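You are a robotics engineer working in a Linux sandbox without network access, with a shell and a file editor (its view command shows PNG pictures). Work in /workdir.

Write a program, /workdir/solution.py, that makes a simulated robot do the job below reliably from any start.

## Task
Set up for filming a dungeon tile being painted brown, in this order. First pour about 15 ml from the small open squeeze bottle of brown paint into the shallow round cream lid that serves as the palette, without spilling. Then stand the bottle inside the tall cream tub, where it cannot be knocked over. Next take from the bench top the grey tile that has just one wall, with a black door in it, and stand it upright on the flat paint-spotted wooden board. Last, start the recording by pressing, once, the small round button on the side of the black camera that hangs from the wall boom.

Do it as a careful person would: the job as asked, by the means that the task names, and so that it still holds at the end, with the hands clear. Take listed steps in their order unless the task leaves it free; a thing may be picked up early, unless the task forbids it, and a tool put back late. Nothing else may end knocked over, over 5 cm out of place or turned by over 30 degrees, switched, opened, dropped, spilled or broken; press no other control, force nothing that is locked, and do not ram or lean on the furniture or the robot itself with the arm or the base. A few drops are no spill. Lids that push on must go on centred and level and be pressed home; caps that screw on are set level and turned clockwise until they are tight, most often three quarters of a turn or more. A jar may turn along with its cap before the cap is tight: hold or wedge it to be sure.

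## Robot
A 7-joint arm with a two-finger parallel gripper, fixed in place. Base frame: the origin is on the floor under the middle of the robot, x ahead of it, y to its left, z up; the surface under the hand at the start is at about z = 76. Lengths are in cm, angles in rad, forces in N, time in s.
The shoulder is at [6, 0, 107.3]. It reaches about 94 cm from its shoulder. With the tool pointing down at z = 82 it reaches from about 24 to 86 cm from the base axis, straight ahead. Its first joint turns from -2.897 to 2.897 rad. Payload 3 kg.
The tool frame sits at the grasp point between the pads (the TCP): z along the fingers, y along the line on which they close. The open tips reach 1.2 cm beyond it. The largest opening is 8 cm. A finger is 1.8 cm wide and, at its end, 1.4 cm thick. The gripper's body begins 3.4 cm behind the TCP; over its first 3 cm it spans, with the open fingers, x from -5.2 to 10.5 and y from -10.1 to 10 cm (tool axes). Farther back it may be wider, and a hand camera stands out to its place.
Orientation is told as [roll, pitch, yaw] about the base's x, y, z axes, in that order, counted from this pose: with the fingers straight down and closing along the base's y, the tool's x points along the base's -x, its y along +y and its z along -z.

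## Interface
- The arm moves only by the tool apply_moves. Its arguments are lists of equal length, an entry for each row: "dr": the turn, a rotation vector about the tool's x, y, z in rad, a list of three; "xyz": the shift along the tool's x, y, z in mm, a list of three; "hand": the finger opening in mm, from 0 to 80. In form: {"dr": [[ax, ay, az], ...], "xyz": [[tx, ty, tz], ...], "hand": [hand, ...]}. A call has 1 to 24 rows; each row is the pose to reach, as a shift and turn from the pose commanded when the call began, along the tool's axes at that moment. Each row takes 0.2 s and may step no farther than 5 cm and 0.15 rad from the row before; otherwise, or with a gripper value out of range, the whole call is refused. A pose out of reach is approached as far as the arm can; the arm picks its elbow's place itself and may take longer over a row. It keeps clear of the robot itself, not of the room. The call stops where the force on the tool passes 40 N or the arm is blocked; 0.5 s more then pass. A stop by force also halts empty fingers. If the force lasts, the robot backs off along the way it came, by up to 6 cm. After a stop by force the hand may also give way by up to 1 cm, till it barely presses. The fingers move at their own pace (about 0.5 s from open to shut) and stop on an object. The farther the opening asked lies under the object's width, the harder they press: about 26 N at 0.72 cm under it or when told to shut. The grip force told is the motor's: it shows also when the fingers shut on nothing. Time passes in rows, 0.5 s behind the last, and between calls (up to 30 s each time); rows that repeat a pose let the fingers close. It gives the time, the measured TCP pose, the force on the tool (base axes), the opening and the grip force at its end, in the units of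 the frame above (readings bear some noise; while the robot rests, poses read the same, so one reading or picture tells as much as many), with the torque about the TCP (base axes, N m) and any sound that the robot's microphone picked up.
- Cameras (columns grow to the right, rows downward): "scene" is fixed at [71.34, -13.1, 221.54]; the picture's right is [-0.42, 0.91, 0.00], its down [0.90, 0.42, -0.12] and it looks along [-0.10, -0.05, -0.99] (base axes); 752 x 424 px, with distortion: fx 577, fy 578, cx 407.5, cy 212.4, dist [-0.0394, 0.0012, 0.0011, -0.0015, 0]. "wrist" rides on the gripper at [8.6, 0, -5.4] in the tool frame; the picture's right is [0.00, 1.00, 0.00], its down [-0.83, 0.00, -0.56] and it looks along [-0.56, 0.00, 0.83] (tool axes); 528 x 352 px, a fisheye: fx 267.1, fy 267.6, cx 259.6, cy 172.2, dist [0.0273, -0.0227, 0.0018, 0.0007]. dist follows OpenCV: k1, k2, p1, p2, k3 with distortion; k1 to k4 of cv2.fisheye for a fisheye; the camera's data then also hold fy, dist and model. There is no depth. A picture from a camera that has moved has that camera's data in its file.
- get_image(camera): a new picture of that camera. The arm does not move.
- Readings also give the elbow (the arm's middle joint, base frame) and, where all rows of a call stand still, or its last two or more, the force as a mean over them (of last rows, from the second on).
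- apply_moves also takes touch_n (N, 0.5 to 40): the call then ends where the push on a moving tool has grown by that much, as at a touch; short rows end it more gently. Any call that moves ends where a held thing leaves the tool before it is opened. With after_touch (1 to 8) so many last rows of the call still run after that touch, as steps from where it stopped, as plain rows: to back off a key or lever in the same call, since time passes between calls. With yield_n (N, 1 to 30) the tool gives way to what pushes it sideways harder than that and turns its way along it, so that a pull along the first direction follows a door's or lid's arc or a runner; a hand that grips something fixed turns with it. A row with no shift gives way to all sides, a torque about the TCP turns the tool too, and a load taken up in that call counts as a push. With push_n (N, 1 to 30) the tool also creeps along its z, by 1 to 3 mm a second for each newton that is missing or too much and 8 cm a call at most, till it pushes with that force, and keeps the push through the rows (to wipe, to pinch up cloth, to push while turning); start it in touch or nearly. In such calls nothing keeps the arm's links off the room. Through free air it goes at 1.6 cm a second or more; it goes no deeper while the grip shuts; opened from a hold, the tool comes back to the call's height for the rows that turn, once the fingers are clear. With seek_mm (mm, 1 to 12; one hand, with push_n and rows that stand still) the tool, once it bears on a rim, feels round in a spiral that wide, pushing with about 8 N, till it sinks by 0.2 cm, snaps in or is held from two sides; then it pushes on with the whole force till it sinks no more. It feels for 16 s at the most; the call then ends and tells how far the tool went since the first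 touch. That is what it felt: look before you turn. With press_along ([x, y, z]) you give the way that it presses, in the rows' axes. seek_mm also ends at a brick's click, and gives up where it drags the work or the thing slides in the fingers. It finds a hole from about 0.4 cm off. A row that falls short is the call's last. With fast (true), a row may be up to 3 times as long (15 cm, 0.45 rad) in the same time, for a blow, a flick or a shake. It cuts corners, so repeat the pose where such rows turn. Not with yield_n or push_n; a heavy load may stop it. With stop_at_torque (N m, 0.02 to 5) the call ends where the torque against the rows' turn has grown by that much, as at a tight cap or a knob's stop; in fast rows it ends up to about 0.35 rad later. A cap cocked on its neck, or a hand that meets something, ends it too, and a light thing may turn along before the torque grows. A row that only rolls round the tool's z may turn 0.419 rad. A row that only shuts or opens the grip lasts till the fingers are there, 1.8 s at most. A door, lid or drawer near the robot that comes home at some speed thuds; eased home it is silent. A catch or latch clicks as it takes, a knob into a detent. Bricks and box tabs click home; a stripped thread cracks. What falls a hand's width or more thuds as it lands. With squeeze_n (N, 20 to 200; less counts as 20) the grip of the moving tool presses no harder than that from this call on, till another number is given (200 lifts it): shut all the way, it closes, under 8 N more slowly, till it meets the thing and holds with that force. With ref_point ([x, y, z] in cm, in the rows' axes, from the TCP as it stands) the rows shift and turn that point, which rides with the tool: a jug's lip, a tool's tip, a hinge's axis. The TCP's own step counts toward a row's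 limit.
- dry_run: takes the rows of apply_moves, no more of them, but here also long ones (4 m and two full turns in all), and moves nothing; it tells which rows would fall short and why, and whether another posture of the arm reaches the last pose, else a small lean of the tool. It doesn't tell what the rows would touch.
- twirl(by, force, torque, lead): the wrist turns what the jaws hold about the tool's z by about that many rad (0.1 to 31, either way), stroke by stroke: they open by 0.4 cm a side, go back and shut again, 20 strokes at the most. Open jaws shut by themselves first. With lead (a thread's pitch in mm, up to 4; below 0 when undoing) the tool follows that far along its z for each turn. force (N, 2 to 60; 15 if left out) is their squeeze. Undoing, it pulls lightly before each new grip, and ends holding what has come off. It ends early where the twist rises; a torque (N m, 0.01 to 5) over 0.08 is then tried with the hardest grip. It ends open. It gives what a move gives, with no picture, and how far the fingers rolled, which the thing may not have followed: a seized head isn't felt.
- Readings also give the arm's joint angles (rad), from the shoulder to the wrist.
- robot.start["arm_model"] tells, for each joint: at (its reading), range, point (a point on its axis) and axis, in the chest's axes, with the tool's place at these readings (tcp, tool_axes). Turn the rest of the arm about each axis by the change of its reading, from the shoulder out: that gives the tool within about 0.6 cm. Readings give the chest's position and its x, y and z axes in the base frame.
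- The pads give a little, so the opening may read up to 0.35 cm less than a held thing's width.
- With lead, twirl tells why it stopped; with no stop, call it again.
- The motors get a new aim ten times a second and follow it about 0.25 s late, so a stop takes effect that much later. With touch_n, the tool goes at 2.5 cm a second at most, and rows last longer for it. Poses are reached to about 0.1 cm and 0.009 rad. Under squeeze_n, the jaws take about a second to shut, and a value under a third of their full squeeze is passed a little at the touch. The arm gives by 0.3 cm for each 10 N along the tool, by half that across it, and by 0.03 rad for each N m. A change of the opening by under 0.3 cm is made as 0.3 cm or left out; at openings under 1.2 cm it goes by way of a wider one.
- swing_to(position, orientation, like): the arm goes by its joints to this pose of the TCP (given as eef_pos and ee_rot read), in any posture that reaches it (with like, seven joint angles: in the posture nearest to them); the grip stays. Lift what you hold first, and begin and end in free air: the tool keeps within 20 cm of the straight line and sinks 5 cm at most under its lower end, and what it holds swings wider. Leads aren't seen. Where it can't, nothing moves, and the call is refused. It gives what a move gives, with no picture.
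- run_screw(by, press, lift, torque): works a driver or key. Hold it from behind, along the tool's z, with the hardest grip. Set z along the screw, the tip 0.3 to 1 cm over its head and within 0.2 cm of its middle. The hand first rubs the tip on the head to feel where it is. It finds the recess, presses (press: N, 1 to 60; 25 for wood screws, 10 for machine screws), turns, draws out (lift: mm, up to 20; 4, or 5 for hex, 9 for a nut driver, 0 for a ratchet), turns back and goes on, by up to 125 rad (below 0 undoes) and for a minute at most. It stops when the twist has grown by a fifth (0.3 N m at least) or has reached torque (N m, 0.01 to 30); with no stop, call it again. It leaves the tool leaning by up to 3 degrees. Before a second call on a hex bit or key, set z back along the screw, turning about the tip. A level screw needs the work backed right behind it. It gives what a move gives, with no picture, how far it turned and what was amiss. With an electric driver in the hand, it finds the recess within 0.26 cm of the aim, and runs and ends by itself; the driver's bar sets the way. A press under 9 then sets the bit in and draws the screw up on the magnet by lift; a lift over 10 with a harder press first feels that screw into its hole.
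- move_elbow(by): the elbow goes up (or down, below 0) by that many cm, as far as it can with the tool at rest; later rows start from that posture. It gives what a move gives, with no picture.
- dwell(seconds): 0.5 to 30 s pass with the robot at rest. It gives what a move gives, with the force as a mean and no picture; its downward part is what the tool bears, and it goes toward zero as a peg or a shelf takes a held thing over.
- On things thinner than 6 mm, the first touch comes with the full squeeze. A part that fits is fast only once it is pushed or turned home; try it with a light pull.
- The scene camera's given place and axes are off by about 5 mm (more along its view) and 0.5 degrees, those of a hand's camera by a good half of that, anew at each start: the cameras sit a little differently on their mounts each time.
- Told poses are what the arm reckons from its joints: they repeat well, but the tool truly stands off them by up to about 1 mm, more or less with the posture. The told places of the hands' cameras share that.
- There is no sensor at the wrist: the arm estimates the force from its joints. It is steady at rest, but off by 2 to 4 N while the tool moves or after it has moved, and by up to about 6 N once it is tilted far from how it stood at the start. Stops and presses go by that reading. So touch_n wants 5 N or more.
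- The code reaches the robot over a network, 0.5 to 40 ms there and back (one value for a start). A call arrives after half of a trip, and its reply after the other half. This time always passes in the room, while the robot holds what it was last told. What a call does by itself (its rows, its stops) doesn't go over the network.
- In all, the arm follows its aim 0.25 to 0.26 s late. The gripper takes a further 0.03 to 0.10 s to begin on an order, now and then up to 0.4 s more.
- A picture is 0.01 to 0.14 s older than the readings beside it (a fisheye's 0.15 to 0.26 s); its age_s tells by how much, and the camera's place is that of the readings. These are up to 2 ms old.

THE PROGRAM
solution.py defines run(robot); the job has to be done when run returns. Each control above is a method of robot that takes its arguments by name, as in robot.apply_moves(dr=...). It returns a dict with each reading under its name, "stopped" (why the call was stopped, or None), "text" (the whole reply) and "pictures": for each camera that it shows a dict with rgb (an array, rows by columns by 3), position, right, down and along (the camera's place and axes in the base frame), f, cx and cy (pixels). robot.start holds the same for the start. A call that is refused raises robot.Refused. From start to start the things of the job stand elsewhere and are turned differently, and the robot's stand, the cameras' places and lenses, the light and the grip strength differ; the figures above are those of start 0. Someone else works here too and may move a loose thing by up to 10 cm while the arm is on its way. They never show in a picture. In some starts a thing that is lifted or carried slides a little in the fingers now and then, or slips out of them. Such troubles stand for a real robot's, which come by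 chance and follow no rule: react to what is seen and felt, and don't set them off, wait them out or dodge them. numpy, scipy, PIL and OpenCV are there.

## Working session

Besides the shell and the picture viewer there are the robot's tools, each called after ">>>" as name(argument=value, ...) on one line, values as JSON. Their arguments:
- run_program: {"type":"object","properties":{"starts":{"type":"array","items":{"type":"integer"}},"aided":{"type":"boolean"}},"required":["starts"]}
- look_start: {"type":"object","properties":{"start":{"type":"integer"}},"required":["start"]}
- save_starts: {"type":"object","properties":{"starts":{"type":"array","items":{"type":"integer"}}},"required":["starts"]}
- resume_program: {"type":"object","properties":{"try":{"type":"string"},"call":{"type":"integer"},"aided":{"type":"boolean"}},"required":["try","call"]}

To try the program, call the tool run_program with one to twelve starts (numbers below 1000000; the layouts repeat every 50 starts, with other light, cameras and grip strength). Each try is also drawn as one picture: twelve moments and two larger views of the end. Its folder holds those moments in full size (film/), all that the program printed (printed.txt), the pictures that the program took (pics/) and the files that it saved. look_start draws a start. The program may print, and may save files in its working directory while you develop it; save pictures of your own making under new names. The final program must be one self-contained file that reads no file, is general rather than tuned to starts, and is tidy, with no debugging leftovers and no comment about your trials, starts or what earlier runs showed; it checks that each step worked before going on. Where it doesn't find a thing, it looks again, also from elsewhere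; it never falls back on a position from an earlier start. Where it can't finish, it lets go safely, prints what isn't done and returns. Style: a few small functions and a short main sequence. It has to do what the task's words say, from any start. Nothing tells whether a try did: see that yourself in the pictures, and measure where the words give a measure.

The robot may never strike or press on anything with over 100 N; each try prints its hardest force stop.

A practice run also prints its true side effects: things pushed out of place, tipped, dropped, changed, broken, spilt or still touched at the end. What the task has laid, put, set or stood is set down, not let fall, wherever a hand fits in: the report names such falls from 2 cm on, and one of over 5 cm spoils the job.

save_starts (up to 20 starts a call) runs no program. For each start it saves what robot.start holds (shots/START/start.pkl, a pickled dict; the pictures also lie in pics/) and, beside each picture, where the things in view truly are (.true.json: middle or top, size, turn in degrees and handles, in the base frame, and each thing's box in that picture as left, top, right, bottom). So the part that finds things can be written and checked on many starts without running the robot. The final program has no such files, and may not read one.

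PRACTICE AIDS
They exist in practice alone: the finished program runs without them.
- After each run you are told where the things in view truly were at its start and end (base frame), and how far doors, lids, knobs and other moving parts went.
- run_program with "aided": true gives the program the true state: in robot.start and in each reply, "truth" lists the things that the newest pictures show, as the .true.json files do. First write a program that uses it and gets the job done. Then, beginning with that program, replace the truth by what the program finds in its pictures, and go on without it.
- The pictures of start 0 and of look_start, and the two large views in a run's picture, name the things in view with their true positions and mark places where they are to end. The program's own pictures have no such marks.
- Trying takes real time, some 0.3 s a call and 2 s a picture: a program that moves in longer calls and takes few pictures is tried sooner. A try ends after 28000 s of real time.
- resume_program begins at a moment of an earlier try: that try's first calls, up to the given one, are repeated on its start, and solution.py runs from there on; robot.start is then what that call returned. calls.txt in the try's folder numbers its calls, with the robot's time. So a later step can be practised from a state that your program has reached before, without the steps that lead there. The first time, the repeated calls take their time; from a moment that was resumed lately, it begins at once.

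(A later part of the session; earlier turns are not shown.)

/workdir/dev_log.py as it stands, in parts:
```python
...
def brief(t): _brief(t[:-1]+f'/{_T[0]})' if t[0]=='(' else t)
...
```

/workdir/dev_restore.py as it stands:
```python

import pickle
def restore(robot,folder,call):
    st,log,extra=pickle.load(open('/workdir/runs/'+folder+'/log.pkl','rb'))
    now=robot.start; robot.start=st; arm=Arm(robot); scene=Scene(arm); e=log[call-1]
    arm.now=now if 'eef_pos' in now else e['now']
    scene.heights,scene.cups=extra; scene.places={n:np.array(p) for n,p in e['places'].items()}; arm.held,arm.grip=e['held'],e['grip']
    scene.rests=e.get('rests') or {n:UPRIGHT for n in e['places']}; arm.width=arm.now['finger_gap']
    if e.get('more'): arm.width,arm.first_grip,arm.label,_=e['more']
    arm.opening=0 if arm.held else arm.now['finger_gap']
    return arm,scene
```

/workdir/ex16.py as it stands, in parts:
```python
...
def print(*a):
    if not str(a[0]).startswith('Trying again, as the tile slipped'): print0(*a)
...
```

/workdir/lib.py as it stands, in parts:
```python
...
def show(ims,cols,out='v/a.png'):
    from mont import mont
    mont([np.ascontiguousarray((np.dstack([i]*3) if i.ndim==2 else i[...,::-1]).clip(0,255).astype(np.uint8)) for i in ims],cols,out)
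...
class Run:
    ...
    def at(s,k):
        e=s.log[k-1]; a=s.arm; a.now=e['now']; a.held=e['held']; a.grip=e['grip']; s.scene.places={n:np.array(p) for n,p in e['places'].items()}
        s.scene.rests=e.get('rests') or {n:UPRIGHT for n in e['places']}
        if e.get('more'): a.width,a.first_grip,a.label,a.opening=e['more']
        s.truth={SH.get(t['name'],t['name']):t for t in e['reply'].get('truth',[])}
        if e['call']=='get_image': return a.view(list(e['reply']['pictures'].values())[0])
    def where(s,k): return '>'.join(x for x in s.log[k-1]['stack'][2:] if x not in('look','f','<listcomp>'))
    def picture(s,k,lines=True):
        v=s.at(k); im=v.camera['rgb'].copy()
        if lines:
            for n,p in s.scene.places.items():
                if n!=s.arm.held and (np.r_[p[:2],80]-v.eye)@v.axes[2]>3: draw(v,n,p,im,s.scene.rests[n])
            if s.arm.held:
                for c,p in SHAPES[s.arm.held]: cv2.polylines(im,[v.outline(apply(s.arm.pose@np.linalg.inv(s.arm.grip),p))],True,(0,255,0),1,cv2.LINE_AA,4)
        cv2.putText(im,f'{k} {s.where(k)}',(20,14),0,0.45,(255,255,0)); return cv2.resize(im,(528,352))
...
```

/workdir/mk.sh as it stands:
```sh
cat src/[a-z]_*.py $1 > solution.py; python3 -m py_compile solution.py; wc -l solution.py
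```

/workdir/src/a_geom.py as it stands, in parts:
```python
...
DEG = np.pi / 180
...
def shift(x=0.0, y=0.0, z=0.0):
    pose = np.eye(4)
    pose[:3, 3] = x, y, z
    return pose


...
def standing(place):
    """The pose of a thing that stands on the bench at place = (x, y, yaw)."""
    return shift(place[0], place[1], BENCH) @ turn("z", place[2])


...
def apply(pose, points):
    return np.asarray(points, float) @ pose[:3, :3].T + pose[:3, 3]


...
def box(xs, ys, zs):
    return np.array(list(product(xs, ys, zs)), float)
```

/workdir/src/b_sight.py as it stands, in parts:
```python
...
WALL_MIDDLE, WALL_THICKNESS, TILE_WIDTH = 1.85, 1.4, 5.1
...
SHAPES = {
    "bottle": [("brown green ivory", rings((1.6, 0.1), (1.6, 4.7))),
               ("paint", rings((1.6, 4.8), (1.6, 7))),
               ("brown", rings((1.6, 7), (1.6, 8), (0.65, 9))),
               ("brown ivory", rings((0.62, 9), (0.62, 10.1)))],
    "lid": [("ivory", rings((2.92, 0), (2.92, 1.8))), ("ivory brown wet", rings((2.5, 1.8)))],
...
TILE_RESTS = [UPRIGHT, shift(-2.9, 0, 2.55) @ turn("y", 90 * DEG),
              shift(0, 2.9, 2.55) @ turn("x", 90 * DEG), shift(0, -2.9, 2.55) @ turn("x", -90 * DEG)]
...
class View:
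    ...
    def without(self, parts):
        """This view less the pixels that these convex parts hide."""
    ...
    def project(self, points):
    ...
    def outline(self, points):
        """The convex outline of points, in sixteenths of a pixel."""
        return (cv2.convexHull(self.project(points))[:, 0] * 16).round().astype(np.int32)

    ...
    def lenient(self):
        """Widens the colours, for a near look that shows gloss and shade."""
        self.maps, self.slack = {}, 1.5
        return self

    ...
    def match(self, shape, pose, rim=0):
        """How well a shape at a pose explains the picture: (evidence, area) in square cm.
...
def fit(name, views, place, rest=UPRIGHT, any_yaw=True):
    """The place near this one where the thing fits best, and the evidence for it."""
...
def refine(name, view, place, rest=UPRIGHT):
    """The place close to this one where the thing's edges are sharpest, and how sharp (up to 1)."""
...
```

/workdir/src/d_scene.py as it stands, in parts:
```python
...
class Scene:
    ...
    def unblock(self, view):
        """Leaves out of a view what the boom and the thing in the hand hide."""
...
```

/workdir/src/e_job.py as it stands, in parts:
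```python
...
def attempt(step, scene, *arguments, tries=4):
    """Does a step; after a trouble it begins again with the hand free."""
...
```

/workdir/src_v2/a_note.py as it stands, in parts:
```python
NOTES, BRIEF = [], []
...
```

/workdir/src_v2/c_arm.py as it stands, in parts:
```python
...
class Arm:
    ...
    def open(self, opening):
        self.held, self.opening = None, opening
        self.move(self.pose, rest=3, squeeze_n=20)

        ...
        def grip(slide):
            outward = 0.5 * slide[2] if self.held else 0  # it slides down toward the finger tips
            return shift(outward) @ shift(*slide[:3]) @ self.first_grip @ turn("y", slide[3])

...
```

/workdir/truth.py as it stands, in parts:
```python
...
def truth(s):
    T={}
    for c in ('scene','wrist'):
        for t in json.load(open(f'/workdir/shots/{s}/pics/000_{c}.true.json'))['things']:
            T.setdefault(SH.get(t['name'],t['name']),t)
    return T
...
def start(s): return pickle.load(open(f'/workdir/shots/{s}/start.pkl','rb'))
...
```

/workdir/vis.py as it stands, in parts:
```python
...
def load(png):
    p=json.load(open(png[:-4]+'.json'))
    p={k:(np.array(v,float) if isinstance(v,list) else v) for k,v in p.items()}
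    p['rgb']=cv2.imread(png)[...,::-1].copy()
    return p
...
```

>>> run_program(starts=[530,531,532,521,423], aided=true)

```text
start 530: the program ran to its end; ended at 252 s after 129 calls; force stops 0; side effects: none; picture: runs/066_start530/film.png
truly, at the start (base frame, cm): earth stone paint bottle middle [23.3, 54.5, 81.1], turned 91.0 degrees; palette lid middle [48.9, 46.1, 76.9], turned 123.0 degrees; cream mixing tub middle [48.9, 61.3, 80.0], turned 25.0 degrees; single doorway tile middle [36.8, 65.8, 78.9], turned -93.0 degrees; drying board middle [30.8, 38.6, 76.3], turned -70.0 degrees; overhead camera middle [54.0, 54.6, 102.7], turned to -35.0 degrees (shut -35.0, open 35.0)
truly, at the end (base frame, cm): earth stone paint bottle middle [47.9, 61.1, 81.5], turned -49.0 degrees; palette lid middle [48.9, 46.1, 76.9], turned 123.0 degrees; cream mixing tub middle [48.9, 61.3, 80.0], turned 25.0 degrees; single doorway tile middle [30.1, 38.3, 79.5], turned -87.0 degrees; drying board middle [30.8, 38.6, 76.3], turned -70.0 degrees
truly, parts that move: overhead camera turns from -35 (shut) to 35 (open) degrees: -35 at the start, -35 to -35 on the way, -35 at the end; overhead camera record key slides from 0 (shut) to 2 (open) mm: -0 at the start, -0 to 1.4 on the way, -0 at the end
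(86.4/87) | ml 7.8/64 | (87.7/88) | ml 11.5/45 | ml 22.8/41 | ml 14.1/64 | dim board [ 0.07  0.01 -0.01] 0.37 | button [ 50.96  56.05 103.45] yaw 13 q 0.93 | depth [0.04 0.05 0.02] click | cpu 65

start 531: the program ran to its end; ended at 312 s after 166 calls; force stops 0; side effects: none; picture: runs/066_start531/film.png
truly, at the start (base frame, cm): earth stone paint bottle middle [74.6, 47.2, 81.1], turned 65.0 degrees; palette lid middle [68.2, 30.9, 76.9], turned -128.0 degrees; cream mixing tub middle [56.2, 39.0, 80.0], turned 31.0 degrees; single doorway tile middle [45.3, 42.1, 78.9], turned -55.0 degrees; drying board middle [42.3, 23.8, 76.3], turned 105.0 degrees; overhead camera middle [62.7, 21.7, 102.7], turned to -35.0 degrees (shut -35.0, open 35.0)
truly, at the end (base frame, cm): earth stone paint bottle middle [55.9, 38.9, 81.5], turned 111.0 degrees; palette lid middle [68.2, 30.9, 76.9], turned -128.0 degrees; cream mixing tub middle [56.2, 39.0, 80.0], turned 31.0 degrees; single doorway tile middle [42.4, 23.7, 79.5], turned -15.0 degrees; drying board middle [42.3, 23.8, 76.3], turned 105.0 degrees; overhead camera middle [62.7, 21.7, 102.7], turned to -35.0 degrees (shut -35.0, open 35.0)
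truly, parts that move: overhead camera turns from -35 (shut) to 35 (open) degrees: -35 at the start, -35 to -35 on the way, -35 at the end; overhead camera record key slides from 0 (shut) to 2 (open) mm: -0 at the start, -0 to 1.4 on the way, -0 at the end; camera boom turns from -12 (shut) to 75 (open) degrees: -12 at the start, -12 to -12 on the way, -12 at the end; centre unit first drawer slides from 0 (shut) to 110 (open) mm: -0 at the start, -0 to -0 on the way, -0 at the end; centre unit second drawer slides from 0 (shut) to 110 (open) mm: 0 at the start, 0 to 0 on the way, 0 at the end
tight | (86.7/85) | ml 9.0/48 | ml 10.0/64 | (88.1/87) | ml 10.3/59 | (89.2/88) | ml 13.9/39 | ml 15.9/62 | button [ 61.77  24.83 103.58] yaw -26 q 0.96 | depth [-0.14  0.04 -0.01] click | cpu 76

start 532: the program ran to its end; ended at 273 s after 141 calls; force stops 0; side effects: none; picture: runs/066_start532/film.png
truly, at the start (base frame, cm): earth stone paint bottle middle [60.1, 27.6, 81.1], turned 140.0 degrees; palette lid middle [84.4, 16.3, 76.9], turned 132.0 degrees; cream mixing tub middle [63.8, 41.0, 80.0], turned -173.0 degrees; single doorway tile middle [78.8, 21.9, 78.9], turned 143.0 degrees; drying board middle [56.5, 14.2, 76.3], turned -10.0 degrees
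truly, at the end (base frame, cm): earth stone paint bottle middle [63.7, 40.9, 81.5], turned 96.0 degrees; palette lid middle [84.4, 16.3, 76.9], turned 132.0 degrees; cream mixing tub middle [63.8, 41.0, 80.0], turned -173.0 degrees; single doorway tile middle [56.4, 14.4, 79.5], turned 141.0 degrees; drying board middle [56.5, 14.2, 76.3], turned -10.0 degrees
truly, parts that move: overhead camera turns from -35 (shut) to 35 (open) degrees: -35 at the start, -35 to -34.7 on the way, -34.7 at the end; camera boom turns from -12 (shut) to 75 (open) degrees: -12 at the start, -12 to -12 on the way, -12 at the end; overhead camera record key slides from 0 (shut) to 2 (open) mm: -0 at the start, -0 to 1.3 on the way, -0 at the end
follow [ 0.   0.1  0.1 -2.5] -0.63 | (87.0/85) | ml 9.8/62 | (88.0/87) | ml 10.5/56 | ml 10.6/54 | ml 10.4/55 | (89.1/88) | ml 14.1/62 | button [ 79.1    7.33 103.42] yaw -26 q 0.93 | depth [ 0.27 -0.01 -0.02] click | cpu 68

start 521: the program ran to its end; ended at 339 s after 185 calls; force stops 0; side effects: none; picture: runs/066_start521/film.png
truly, at the start (base frame, cm): earth stone paint bottle middle [60.3, -40.5, 81.1], turned -84.0 degrees; palette lid middle [42.8, -39.6, 76.9], turned 30.0 degrees; cream mixing tub middle [82.1, -41.6, 80.0], turned -173.0 degrees; single doorway tile middle [52.2, -17.7, 78.9], turned 92.0 degrees; drying board middle [28.6, -24.0, 76.3], turned 111.0 degrees; overhead camera record key middle [46.3, -41.1, 103.5], slid to -0.0 (shut 0.0, open 0.2); overhead camera middle [44.6, -44.0, 102.7], turned to -35.0 degrees (shut -35.0, open 35.0); camera boom middle [72.1, -45.8, 142.0], turned to -12.0 degrees (shut -12.0, open 75.0)
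truly, at the end (base frame, cm): earth stone paint bottle middle [82.0, -41.8, 81.5], turned -66.0 degrees; palette lid middle [42.8, -39.6, 76.9], turned 30.0 degrees; cream mixing tub middle [82.1, -41.6, 80.0], turned -173.0 degrees; single doorway tile middle [28.3, -23.7, 79.5], turned 141.0 degrees; drying board middle [28.6, -24.0, 76.3], turned 111.0 degrees
truly, parts that move: overhead camera record key slides from 0 (shut) to 2 (open) mm: -0 at the start, -0 to 1.4 on the way, -0 at the end; overhead camera turns from -35 (shut) to 35 (open) degrees: -35 at the start, -35 to -34.9 on the way, -34.9 at the end; camera boom turns from -12 (shut) to 75 (open) degrees: -12 at the start, -12 to -12 on the way, -12 at the end; tripod camera shutter key slides from 0 (shut) to 2 (open) mm: -0 at the start, -0 to -0 on the way, -0 at the end; near unit first drawer slides from 0 (shut) to 110 (open) mm: 0 at the start, 0 to 0 on the way, 0 at the end; near unit second drawer slides from 0 (shut) to 110 (open) mm: 0 at the start, 0 to 0 on the way, 0 at the end; near unit third drawer slides from 0 (shut) to 110 (open) mm: 0 at the start, 0 to 0 on the way, 0 at the end; centre unit first drawer slides from 0 (shut) to 110 (open) mm: -0 at the start, -0 to -0 on the way, -0 at the end
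tight | (86.8/86) | ml 6.3/50/0.9 | ml 9.8/64 | (88.0/87) | ml 9.9/51 | ml 9.8/61 | (89.6/89) | ml 15.0/60 | SLID bottle 109 [0.3 0.1 0.2 1.7] | MOVED single doorway tile [ 52.2 -17.7  78.9]->[55.6 -8.6 78.9] tilt 0 call 126 | lost tile [ 0.68  1.74 -0.02] 0.03 | found tile [55.5 -8.6 76. ] up [0. 0. 1.] | button [ 46.16 -41.11 103.38] yaw -72 q 0.91 | depth [-0.1   0.01  0.02] click | cpu 87

start 423: the program ran to its end; ended at 326 s after 161 calls; force stops 0; side effects: none; picture: runs/066_start423/film.png
truly, at the start (base frame, cm): earth stone paint bottle middle [79.5, 26.5, 81.1], turned -171.0 degrees; palette lid middle [71.6, -5.8, 76.9], turned 4.0 degrees; cream mixing tub middle [61.3, 33.0, 80.0], turned -48.0 degrees; single doorway tile middle [76.9, 16.4, 78.9], turned -100.0 degrees; drying board middle [64.0, 11.1, 76.3], turned -34.0 degrees
truly, at the end (base frame, cm): earth stone paint bottle middle [61.3, 33.0, 81.5], turned -156.0 degrees; palette lid middle [71.6, -5.8, 76.9], turned 4.0 degrees; cream mixing tub middle [61.3, 33.0, 80.0], turned -48.0 degrees; single doorway tile middle [63.9, 11.0, 79.5], turned -65.0 degrees; drying board middle [64.0, 11.1, 76.3], turned -34.0 degrees
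truly, parts that move: overhead camera record key slides from 0 (shut) to 2 (open) mm: -0 at the start, -0 to 1.3 on the way, -0 at the end; overhead camera turns from -35 (shut) to 35 (open) degrees: -35 at the start, -35 to -34.9 on the way, -34.9 at the end
Trying again, as the tile slipped out of the fingers.
SLID bottle 36 [-0.1  0.   0.1 -4.1] | follow [0.  0.  0.3 3.7] -0.60 | SLID bottle 39 [-0.1  0.1  0.  -0.7] | (86.8/86) | ml 7.2/59 | (88.2/88) | ml 14.2/47 | ml 23.4/35 | ml 13.7/62 | STOP 103 take stopped in row 7: the held thing left the tool; the commanded pose is now t | found tile [77.7 13.8 76. ] up [0. 0. 1.] | button [ 82.78  10.96 103.32] yaw -28 q 0.89 | depth [ 0.18  0.03 -0.02] click | cpu 105
```

```bash
cd /workdir && export OMP_NUM_THREADS=1 OPENBLAS_NUM_THREADS=1 && cat > ex17.py <<'E'

import pickle,glob
_tg=tile_grips
def tile_grips(rest): return [g for g in _tg(rest) if g[1]>3]
def _run(robot):
    t=robot.start['time_s']; p=robot.start.get('eef_pos')
    C=[(abs(e['now']['time_s']-t)+np.abs(np.subtract(e['now']['eef_pos'],p)).sum(),f,k+1) for f in open('/workdir/which.txt').read().split() for k,e in enumerate(pickle.load(open('/workdir/runs/'+f+'/log.pkl','rb'))[1]) if e['call']=='get_image']
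    _,folder,call=min(C)
    arm,scene=restore(robot,folder,int(call))
    attempt(move_tile,scene); brief(f'lean {np.arccos(-arm.grip[2,2])/DEG:.0f} width {arm.width} '+' '.join(n for n in NOTES if n.startswith(('down','confirm'))))
E
python3 - <<'E'
from lib import *
for f in ('066_start530','066_start531','066_start532','066_start423','066_start521'):
    r=Run(f); print(f,[k for k in r.pics if r.where(k)=='stow>inspect'])
r=Run('066_start530'); ks=[k for k in r.pics if 'move_tile' in r.where(k)]; show([r.picture(k) for k in ks],3)
E
echo "066_start530 066_start531 066_start532 066_start423 066_start521" > which.txt; sh mk.sh "dev_restore.py dev_log.py ex17.py"
```

```text
066_start530 [90]
066_start531 [125]
066_start532 [102]
066_start423 [92]
066_start521 [119]
1407 solution.py
```

View /workdir/v/a.png

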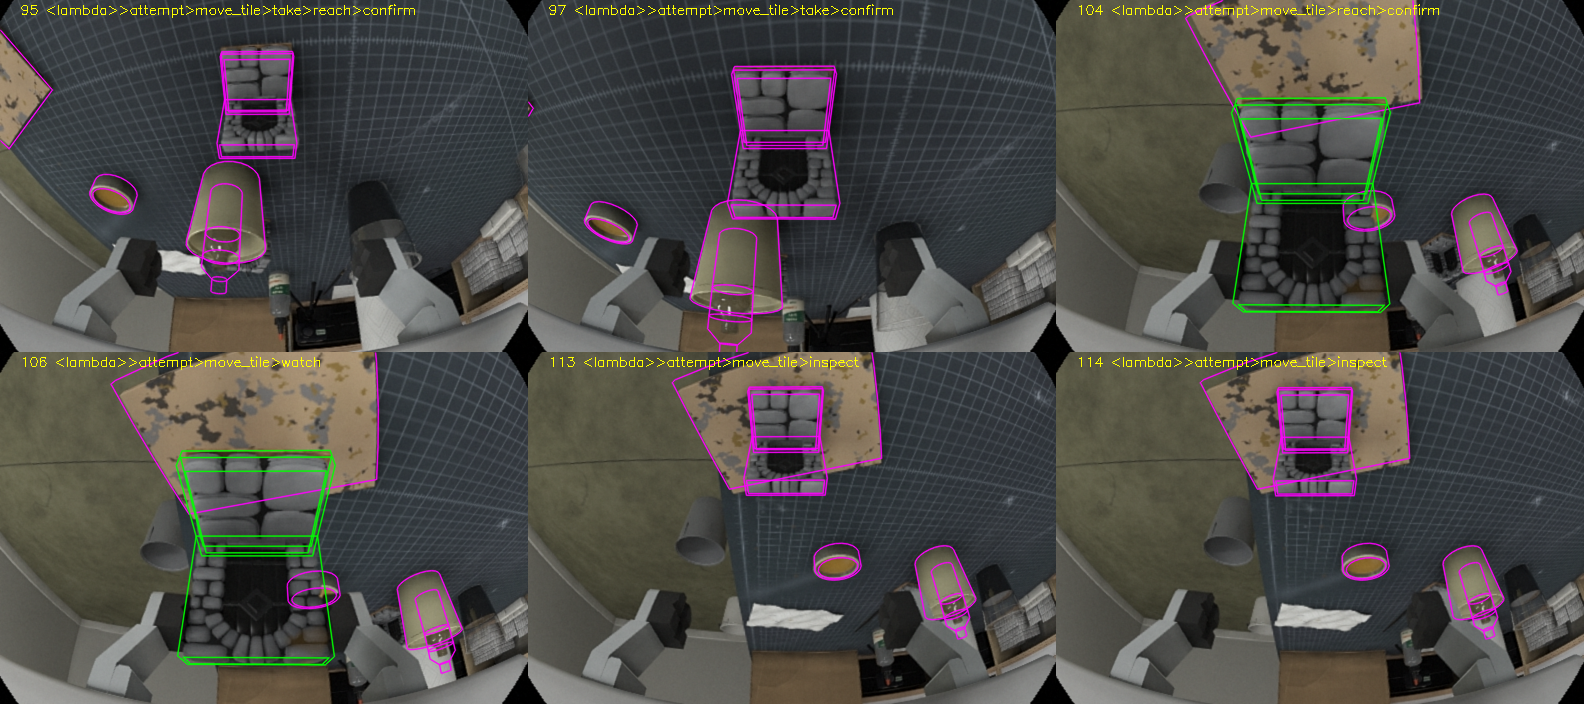

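>>> resume_program(try="066_start531", call=125, aided=true)

```text
start 531: the program ran to its end; ended at 285 s after 26 calls; force stops 0; side effects: none; picture: runs/067_start531/film.png
truly, at the start (base frame, cm): earth stone paint bottle middle [74.6, 47.2, 81.1], turned 65.0 degrees; palette lid middle [68.2, 30.9, 76.9], turned -128.0 degrees; cream mixing tub middle [56.2, 39.0, 80.0], turned 31.0 degrees; single doorway tile middle [45.3, 42.1, 78.9], turned -55.0 degrees; drying board middle [42.3, 23.8, 76.3], turned 105.0 degrees; overhead camera middle [62.7, 21.7, 102.7], turned to -35.0 degrees (shut -35.0, open 35.0)
truly, at the end (base frame, cm): earth stone paint bottle middle [55.9, 38.9, 81.5], turned 111.0 degrees; palette lid middle [68.2, 30.9, 76.9], turned -128.0 degrees; cream mixing tub middle [56.2, 39.0, 80.0], turned 31.0 degrees; single doorway tile middle [42.4, 23.9, 79.5], turned -3.0 degrees; drying board middle [42.4, 23.9, 76.3], turned 105.0 degrees; overhead camera middle [62.7, 21.7, 102.7], turned to -35.0 degrees (shut -35.0, open 35.0); corner doorway tile middle [71.2, 22.9, 78.9], turned -155.0 degrees; used paper towel middle [66.2, 1.1, 76.4], its own corners [[69.9, 10.4, 76.9], [56.4, 0.5, 76.0], [62.5, -8.3, 76.4], [75.9, 1.6, 76.3]], 100% lying open; earth stone paint bottle cap middle [53.0, 53.1, 77.9], turned -45.0 degrees; fine paint brush middle [77.6, 12.6, 76.3], turned 131.0 degrees; rinse water cup middle [78.2, 37.8, 81.0], turned -45.0 degrees
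truly, parts that move: overhead camera turns from -35 (shut) to 35 (open) degrees: -35 at the start, -35 to -35 on the way, -35 at the end; camera boom turns from -12 (shut) to 75 (open) degrees: -12 at the start, -12 to -12 on the way, -12 at the end
lean 30 width 5.08 confirm tile [-0.32  0.27  0.03] 0.6 confirm tile [-0.07  0.04  0.02] 0.48 confirm board [-0.01  0.35 -0.01] 0.75 confirm board [ 0.   -0.07 -0.01] 0.74 down stopped in row 13: the force on the tool changed by as much as was asked; the commanded pose now lies on the row's line, as far along as the tool got [-0.03 -0.03 -0.02] [0.7, 3.5, 1.5] confirm tile [ 0.07  0.08 -0.05] 0.47 confirm board [ 0.1  -0.15  0.02] 0.65 | cpu 8
```

>>> resume_program(try="066_start532", call=102, aided=true)

```text
start 532: the program ran to its end; ended at 241 s after 25 calls; force stops 0; side effects: none; picture: runs/068_start532/film.png
truly, at the start (base frame, cm): earth stone paint bottle middle [60.1, 27.6, 81.1], turned 140.0 degrees; palette lid middle [84.4, 16.3, 76.9], turned 132.0 degrees; cream mixing tub middle [63.8, 41.0, 80.0], turned -173.0 degrees; single doorway tile middle [78.8, 21.9, 78.9], turned 143.0 degrees; drying board middle [56.5, 14.2, 76.3], turned -10.0 degrees
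truly, at the end (base frame, cm): earth stone paint bottle middle [63.7, 40.9, 81.5], turned 96.0 degrees; palette lid middle [84.4, 16.3, 76.9], turned 132.0 degrees; cream mixing tub middle [63.8, 41.0, 80.0], turned -173.0 degrees; single doorway tile middle [56.4, 14.2, 79.5], turned 126.0 degrees; drying board middle [56.5, 14.2, 76.3], turned -10.0 degrees; overhead camera middle [80.3, 4.0, 102.7], turned to -35.0 degrees (shut -35.0, open 35.0); earth stone paint bottle cap middle [70.7, 35.4, 77.9], turned -45.0 degrees; corner doorway tile middle [88.9, 5.2, 78.9], turned -155.0 degrees; rinse water cup middle [95.9, 20.1, 81.0], turned -45.0 degrees; used paper towel middle [83.9, -16.6, 76.4], its own corners [[87.6, -7.2, 76.9], [74.0, -17.1, 76.0], [80.2, -26.0, 76.4], [93.6, -16.1, 76.3]], 100% lying open
truly, parts that move: overhead camera turns from -35 (shut) to 35 (open) degrees: -35 at the start, -35 to -35 on the way, -35 at the end; camera boom turns from -12 (shut) to 75 (open) degrees: -12 at the start, -12 to -12 on the way, -12 at the end
lean 0 width 5.07 confirm tile [ 0.47  0.13 -0.02] 0.62 confirm tile [0. 0. 0.] 0.49 confirm board [-0.01  0.21  0.01] 0.82 confirm board [-0.03  0.04  0.  ] 0.83 down stopped in row 13: the force on the tool changed by as much as was asked; the commanded pose now lies on the row's line, as far along as the tool got [ 0.04 -0.01 -0.01] [0.4, 1.0, 1.9] confirm tile [-0.05 -0.06  0.  ] 0.54 confirm board [ 0.03 -0.04  0.  ] 0.81 | cpu 7
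```

>>> resume_program(try="066_start423", call=92, aided=true)

```text
start 423: the program ran to its end; ended at 366 s after 112 calls; force stops 0; side effects: none; picture: runs/069_start423/film.png
truly, at the start (base frame, cm): earth stone paint bottle middle [79.5, 26.5, 81.1], turned -171.0 degrees; palette lid middle [71.6, -5.8, 76.9], turned 4.0 degrees; cream mixing tub middle [61.3, 33.0, 80.0], turned -48.0 degrees; single doorway tile middle [76.9, 16.4, 78.9], turned -100.0 degrees; drying board middle [64.0, 11.1, 76.3], turned -34.0 degrees
truly, at the end (base frame, cm): earth stone paint bottle middle [61.3, 33.0, 81.5], turned -156.0 degrees; palette lid middle [71.6, -5.8, 76.9], turned 4.0 degrees; cream mixing tub middle [61.3, 33.0, 80.0], turned -48.0 degrees; single doorway tile middle [63.9, 10.9, 79.5], turned -19.0 degrees; drying board middle [64.0, 11.0, 76.3], turned -34.0 degrees; overhead camera middle [83.9, 7.5, 102.7], turned to -35.0 degrees (shut -35.0, open 35.0); corner doorway tile middle [92.4, 8.7, 78.9], turned -155.0 degrees; used paper towel middle [87.4, -13.0, 76.4], its own corners [[91.2, -3.7, 76.9], [77.6, -13.6, 76.0], [83.7, -22.4, 76.4], [97.1, -12.6, 76.3]], 100% lying open; earth stone paint bottle cap middle [74.2, 38.9, 77.9], turned -45.0 degrees; fine paint brush middle [98.9, -1.5, 76.3], turned 131.0 degrees; rinse water cup middle [99.4, 23.7, 81.0], turned -45.0 degrees
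truly, parts that move: overhead camera turns from -35 (shut) to 35 (open) degrees: -35 at the start, -35 to -35 on the way, -35 at the end
Trying again, as the tile slipped out of the fingers.
Trying again, as the tile doesn't stand on the board.
STOP 12 take stopped in row 6: the held thing left the tool; the commanded pose is now t | found tile [80.9 15.2 78.6] up [-1.  0.  0.] | SLID tile 52 [ 0.2 -0.  -0.1 97.9] | lost tile [ 0.61 -0.74 -0.09] 0.31 | found tile [63.  13.4 79.2] up [-1.  0.  0.] | dim tile [ 0.11  0.11 -0.06] 0.26 | lean 45 width 5.03 confirm tile [0.38 0.45 0.  ] 0.69 confirm tile [-0.09 -0.08  0.  ] 0.54 confirm tile [ 0.75 -0.58  0.13] 0.61 confirm tile [-0.24  0.11  0.03] 0.51 confirm board [ 0.59 -0.22 -0.04] 0.76 confirm board [0.08 0.08 0.  ] 0.67 down None [ 0.02 -0.03 -0.24] [0.2, -0.2, 3.1] confirm tile [ 0.61 -0.74 -0.09] 0.31 confirm tile [ 0.11  0.11 -0.06] 0.26 confirm board [-0.41  0.29  0.02] 0.8 confirm tile [-0.05 -0.06  0.06] 0.65 confirm tile [-0.04 -0.02 -0.02] 0.48 confirm board [-0.04 -0.56  0.02] 0.71 confirm board [-0.02  0.01  0.  ] 0.68 down stopped in row 10: the force on the tool changed by as much as was asked; the commanded pose now lies on the row's line, as far along as the tool got [0.03 0.05 0.77] [0.4, -0.5, 2.7] confirm tile [0.29 0.23 0.  ] 0.57 confirm board [ 0.21  0.32 -0.02] 0.62 | cpu 53
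```

```bash
cd /workdir && export OMP_NUM_THREADS=1 OPENBLAS_NUM_THREADS=1 && head -8 t94.py; cat > t111.py <<'E'
from lib import *
note=brief=lambda *a:None
class Run2(Run):
    def __init__(s,folder,base):
        Run.__init__(s,base); _,s.log,extra=pickle.load(open('runs/'+folder+'/log.pkl','rb')); s.pics=[k+1 for k,e in enumerate(s.log) if e['call']=='get_image']
r=Run2('069_start423','066_start423'); ks=[k for k in r.pics if 'search' in r.where(k)][:6]; V=[]
for k in ks: V.append(r.scene.unblock(r.at(k))); t=r.truth.get('tile') or t
print(t); ims=[]
for rest in TILE_RESTS:
    p,e=fit('tile',V,np.array([*t['centre'][:2],0]),rest); print(p.round(1),round(e),[round(v.match(SHAPES['tile'],standing(p)@rest)[0]) for v in V],[round(refine('tile',v.without([]).lenient(),p,rest)[1],2) for v in V[::2]])
    if rest is TILE_RESTS[0] or rest is TILE_RESTS[1]:
      for v in V:
        u,w=np.clip(v.project([*p[:2],78]).round().astype(int),0,(700,420)); h=45 if v.camera['model']=='fisheye' else 25
        im=cv2.resize(np.pad(v.camera['rgb'],((h,h),(h,h),(0,0)))[w:w+2*h,u:u+2*h],(270,270),interpolation=cv2.INTER_CUBIC)
        for c,q in SHAPES['tile']: cv2.polylines(im,[((v.outline(apply(standing(p)@rest,q))/16-(u-h,w-h))*135/h).astype(np.int32)],True,(255,0,255),1)
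        ims.append(im)
show(ims,6)
E
python3 t111.py
```

```text
from lib import *
note=brief=lambda *a:None
class Run2(Run):
    def __init__(s,f,base):
        _,s.log,extra=pickle.load(open('runs/'+f+'/log.pkl','rb')); s.start=pickle.load(open('runs/'+base+'/log.pkl','rb'))[0]; s.arm=Arm(fake(s.start)); s.scene=Scene(s.arm); s.scene.heights,s.scene.cups=extra
        s.pics=[k+1 for k,e in enumerate(s.log) if e['call']=='get_image']
    def where(s,k): return '>'.join(x for x in s.log[k-1]['stack'] if x not in('look','f','<listcomp>'))
if __name__=='__main__':
{'name': 'single doorway tile', 'centre': [78.2, 15.8, 78.9], 'size': [5.1, 5.1, 5.9], 'yaw': -106.0, 'tilt': 0, 'foot_top_z': [76.0, 81.9]}
[77.8 16.7  5.9] 95 [20, 4, 13, 20, 18, 20] [np.float32(0.69), np.float32(0.62), np.float32(0.59)]
[78.2 16.4  2.7] 100 [18, 5, 15, 20, 21, 21] [np.float32(0.67), np.float32(0.49), np.float32(0.51)]
[78.8 17.3  4. ] 52 [21, 1, 6, 9, 5, 9] [np.float32(0.28), np.float32(0.49), np.float32(0.25)]
[77.9 15.3  1.2] 47 [11, -2, 5, 6, 20, 7] [np.float32(0.4), np.float32(0.3), np.float32(0.51)]
```

View /workdir/v/a.png

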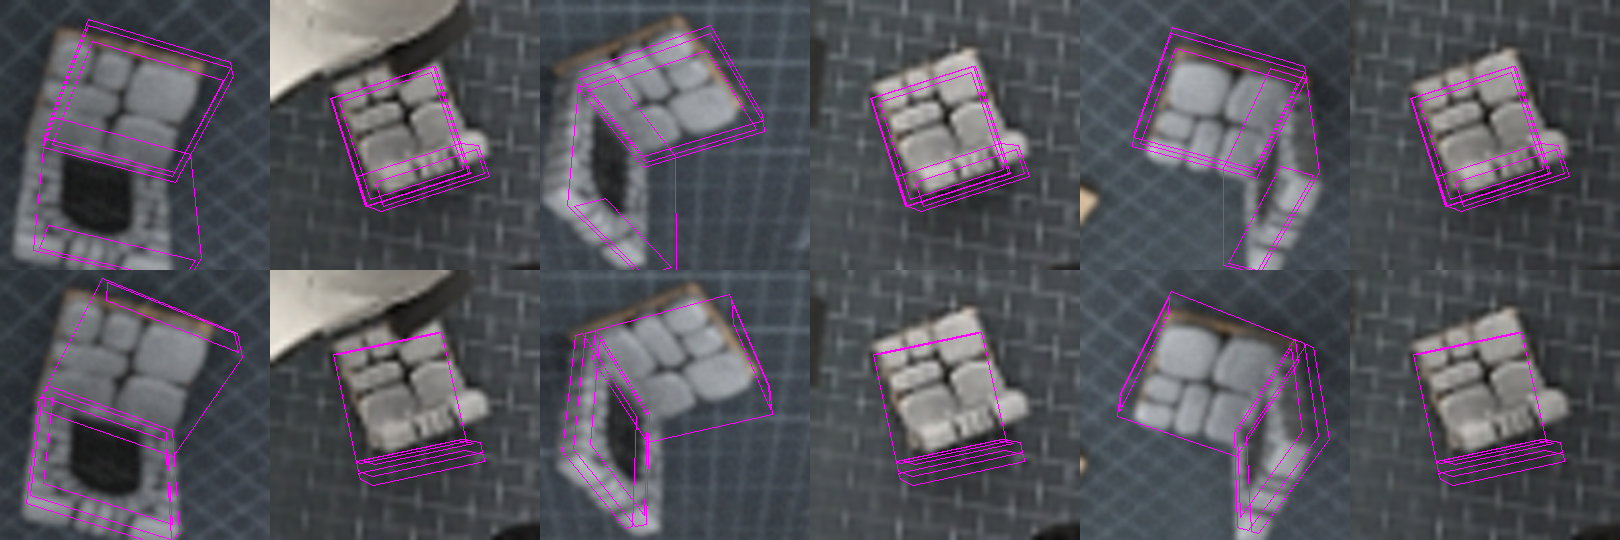

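```bash
cd /workdir && export OMP_NUM_THREADS=1 OPENBLAS_NUM_THREADS=1 && cat > t112.py <<'E'
from lib import *
from t94 import Run2
note=brief=lambda *a:None
def episodes(r):
    out=[];cur=[]
    for k in r.pics:
        if r.where(k).endswith('search'): cur.append(k)
        elif cur: out.append(cur); cur=[]
    return out+([cur] if cur else [])
base=SHAPES['tile']
def door(w,a,b,c='black'): return base[:3]+[(c,box([WALL_MIDDLE],(-w,w),(a,b)))]+base[3:]
M=[base,door(0.9,1.5,3.8),door(1.2,1.1,4.1)]
R=[Run(f[5:]) for f in sorted(g for a in '055 056 059 060 064 065 066'.split() for g in glob.glob(f'runs/{a}*')) if 'found tile' in open(f+'/printed.txt').read() or '521' in f][int(sys.argv[1])::2]
if sys.argv[1]=='0': R.append(Run2('069_start423','066_start423'))
for r in R:
    for ks in episodes(r)[:3]:
        if '<lambda>' not in r.where(ks[0]) and not isinstance(r,Run2): continue
        V=[];t=None
        for k in ks[:6]: V.append(r.scene.unblock(r.at(k))); t=r.truth.get('tile',t)
        s=f"t{t['tilt']:2} n{len(V)//2}"
        for m in M:
            SHAPES['tile']=m; ev=[int(fit('tile',V,apply(shift(*t['centre'])@np.eye(4),(0,0,0))*(1,1,0),x)[1]) for x in TILE_RESTS]
            s+=f' | {ev[0]:3} {ev[1]:3} {max(ev[2:]):3}'
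        print(s,flush=True)
E
time (python3 t112.py 0 > o1.txt 2>&1 & python3 t112.py 1 > o2.txt 2>&1; wait); cat o1.txt o2.txt | sort
```

```text
t 0 n2 |  46  26  23 |  46  16  23 |  46  13  22
t 0 n2 |  50  29  23 |  49  16  16 |  48   7  15
t 0 n2 |  52  48  33 |  51  35  27 |  50  27  24
t 0 n2 |  57  50  21 |  54  34  16 |  53  23  14
t 0 n2 |  67  46  30 |  65  27  23 |  64  17  21
t 0 n2 |  75  62  34 |  73  40  26 |  71  27  21
t 0 n3 |  85  54  36 |  81  25  27 |  78   7  23
t 0 n3 |  86  90  42 |  83  45  28 |  80  18  19
t 0 n3 |  88  56  21 |  86  27  10 |  85   8   3
t 0 n3 |  95  81  36 |  94  51  23 |  92  35  18
t 0 n3 |  95 100  51 |  91  49  33 |  87  24  24
t 0 n3 | 107  78  29 | 106  50  24 | 105  18  20
t 0 n3 | 108  82  34 | 106  43  23 | 104  19  17
t90 n2 |  25  54  26 |  22  50  23 |  22  46  21
t90 n3 |  19  52  30 |  18  35  21 |  17  20  18
t90 n3 |  23  67  25 |  23  66  20 |  22  63  18
t90 n3 |  27  69  35 |  20  57  25 |  16  46  18
t90 n3 |  30  78  28 |  29  76  26 |  29  70  23
t90 n3 | -11  -9  36 | -13 -10  33 | -16 -16  30
t90 n3 | -30  28  45 | -36  25  37 | -37  21  32
real	1m23.983s
user	2m32.598s
sys	0m3.778s
```

```bash
cd /workdir && ls && wc -l src/*.py && grep -n "SHAPES" -A40 src/d_scene.py | head -120
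```

```text
__pycache__
base.py
dev_dump.py
dev_log.py
dev_restore.py
dev_world.py
e1.py
e2.py
e3.py
ed.py
ex1.py
ex10.py
ex11.py
ex12.py
ex13.py
ex14.py
ex15.py
ex16.py
ex17.py
ex2.py
ex3.py
ex4.py
ex5.py
ex6.py
ex7.py
ex8.py
ex9.py
kin.py
lib.py
lst.py
m1.py
m2.py
m3.py
m4.py
m5.py
m6.py
m7.py
mk.sh
mkfinal.py
mont.py
o1.txt
o2.txt
par.sh
pics
runs
rv.py
shots
solution.py
src
src_v1
src_v2
start0
t1.py
t10.py
t100.py
t101.py
t102.py
t103.py
t104.py
t105.py
t106.py
t107.py
t108.py
t109.py
t11.py
t110.py
t111.py
t112.py
t12.py
t13.py
t14.py
t15.py
t16.py
t17.py
t18.py
t19.py
t2.py
t20.py
t21.py
t22.py
t23.py
t24.py
t25.py
t26.py
t27.py
t28.py
t29.py
t3.py
t30.py
t31.py
t32.py
t33.py
t34.py
t35.py
t35.sh
t36.py
t37.py
t38.py
t39.py
t4.py
t40.py
t41.py
t42.py
t43.py
t44.py
t45.py
t46.py
t47.py
t48.py
t49.py
t5.py
t50.py
t51.py
t52.py
t53.py
t54.py
t55.py
t56.py
t57.py
t58.py
t59.py
t6.py
t60.py
t61.py
t62.py
t63.py
t64.py
t65.py
t66.py
t67.py
t68.py
t69.py
t7.py
t70.py
t71.py
t72.py
t73.py
t74.py
t75.py
t76.py
t77.py
t78.py
t79.py
t8.py
t80.py
t81.py
t82.py
t83.py
t84.py
t85.py
t86.py
t87.py
t88.py
t89.py
t9.py
t90.py
t91.py
t92.py
t93.py
t94.py
t95.py
t96.py
t97.py
t98.py
t99.py
truth.py
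v
vis.py
which.txt
   81 src/a_geom.py
   12 src/a_note.py
  311 src/b_sight.py
  321 src/c_arm.py
  228 src/d_scene.py
  386 src/e_job.py
 1339 total
12:SOLIDS = {name: solid([points for _, points in SHAPES[name]]) for name in THINGS}
13-SOLIDS["camera"] = solid([(CAMERA_BODY[:, None] + ball(0, 0.7)[::4]).reshape(-1, 3), ball(KNOB + (1, 0, 0), 1.9),
14-                          ball((0.2, -0.2, 24.2), 1.8), *rod((-0.5, 2, 31), BOOM[1], 2.5, 3), *rod(*BOOM[1:], 3, 2)])
15-CLEAR_CUP = solid([rings((2.8, 0), (4, 10))])  # only the dark water in it shows
16-
17-
18-class Scene:
19-    """Where the things of the job stand, and how high all else on the bench reaches."""
20-
21-    def __init__(self, arm):
22-        self.arm, self.places, self.rests, self.cups = arm, {}, {}, []
23-        self.cells = grid((0, 0), 115, 1.0)
24-        self.levels = np.arange(0, 42, 1.5)
25-        self.heights = np.where(np.linalg.norm(self.cells[..., :2], axis=2) > 33, 42.0, 0.0)
26-        self.drift = np.zeros(3)
27-        above = arm.robot.start["pictures"]["scene"]
28-        self.middle = above["position"] + np.multiply(
29-            above["along"], (BENCH - above["position"][2]) / above["along"][2])
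30-
31-    def pose(self, name):
32-        return standing(self.places[name]) @ self.rests[name]
33-
34-    def carve(self, view):
35-        """Wherever the view goes through to the mat or the floor, nothing stands that high."""
36-        free = (view.fitness("mat") + view.fitness("floor")) * view.open > 0.06 + view.fitness("black")
37-        disc = cv2.getStructuringElement(cv2.MORPH_ELLIPSE, (5, 5))
38-        free = np.pad(cv2.erode(cv2.medianBlur(np.uint8(free), 7), disc), 1)
39-        for level in self.levels:
40-            rows, columns = np.nonzero(self.heights > level)
41-            pixels = view.project(self.cells[rows, columns] + (0, 0, level)) + 1.5
42-            u, v = np.clip(pixels, 0, np.array(free.shape[::-1]) - 1).astype(int).T
43-            self.heights[rows[free[v, u] > 0], columns[free[v, u] > 0]] = level
44-
45-    def unblock(self, view):
46-        """Leaves out of a view what the boom and the thing in the hand hide."""
47-        arm = self.arm
48-        poses = {"camera": self.pose("camera")}
49-        if arm.held:
50-            poses[arm.held] = arm.pose @ np.linalg.inv(arm.grip)
51-        return view.without([apply(pose, (points[:, None] + ball(0, 0.3)[::7]).reshape(-1, 3))
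52:                             for name, pose in poses.items() for _, points in SHAPES[name]])
53-
54-    def look(self, camera="wrist"):
55-        view = self.arm.look(camera)
56-        if camera == "scene":
57-            view.eye = view.eye + self.drift
58-        self.carve(view)
59-        return view
60-
61-    def avoid(self, but=None):
62-        """Tells the arm what to keep clear of."""
63-        full = self.levels + 0.1 < self.heights[..., None]
64-        full[..., 0] = False
65-        rows, columns, levels = np.nonzero(full & ~binary_erosion(full, border_value=1))
66-        points = [self.cells[rows, columns] + self.levels[levels, None] * (0, 0, 1)]
67-        points += [apply(standing(place), CLEAR_CUP) for place in self.cups]
68-        points += [apply(self.pose(name), SOLIDS[name]) for name in self.places if name not in (but, self.arm.held)]
69-        self.arm.obstacles = cKDTree(np.concatenate(points))
70-
71-    def go(self, way, options, costs=0.0, but=None, need=0.5, tries=4):
72-        """Takes the arm to the first pose of the best way(*option) and gives that option.
73-
74-        The ways themselves may come close to the thing named in but."""
75-        for count, less in enumerate((-self.arm.wariness, 0, 0.5, 1)):
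76-            if count == 1 and but:
77-                self.look_round(but)
78-            self.avoid(but)
79-            ranked = self.arm.plan([way(*option) for option in options], costs, need - less, tries * (3 if count else 1))
80-            self.avoid()
81-            for number, joints in ranked[:8]:
82-                if self.arm.travel(joints):
83-                    return options[number]
84-            brief("tight")
85-        raise Trouble("no clear way for the arm")
86-
87-    def look_round(self, name):
88-        """Looks at a thing from two sides, as what stands round it seems higher from afar than it is."""
89-        heading = None
90-        for _ in range(2):
91-            heading = self.gaze(name, (21, 26, 32), heading)
92-            view = self.look()
```

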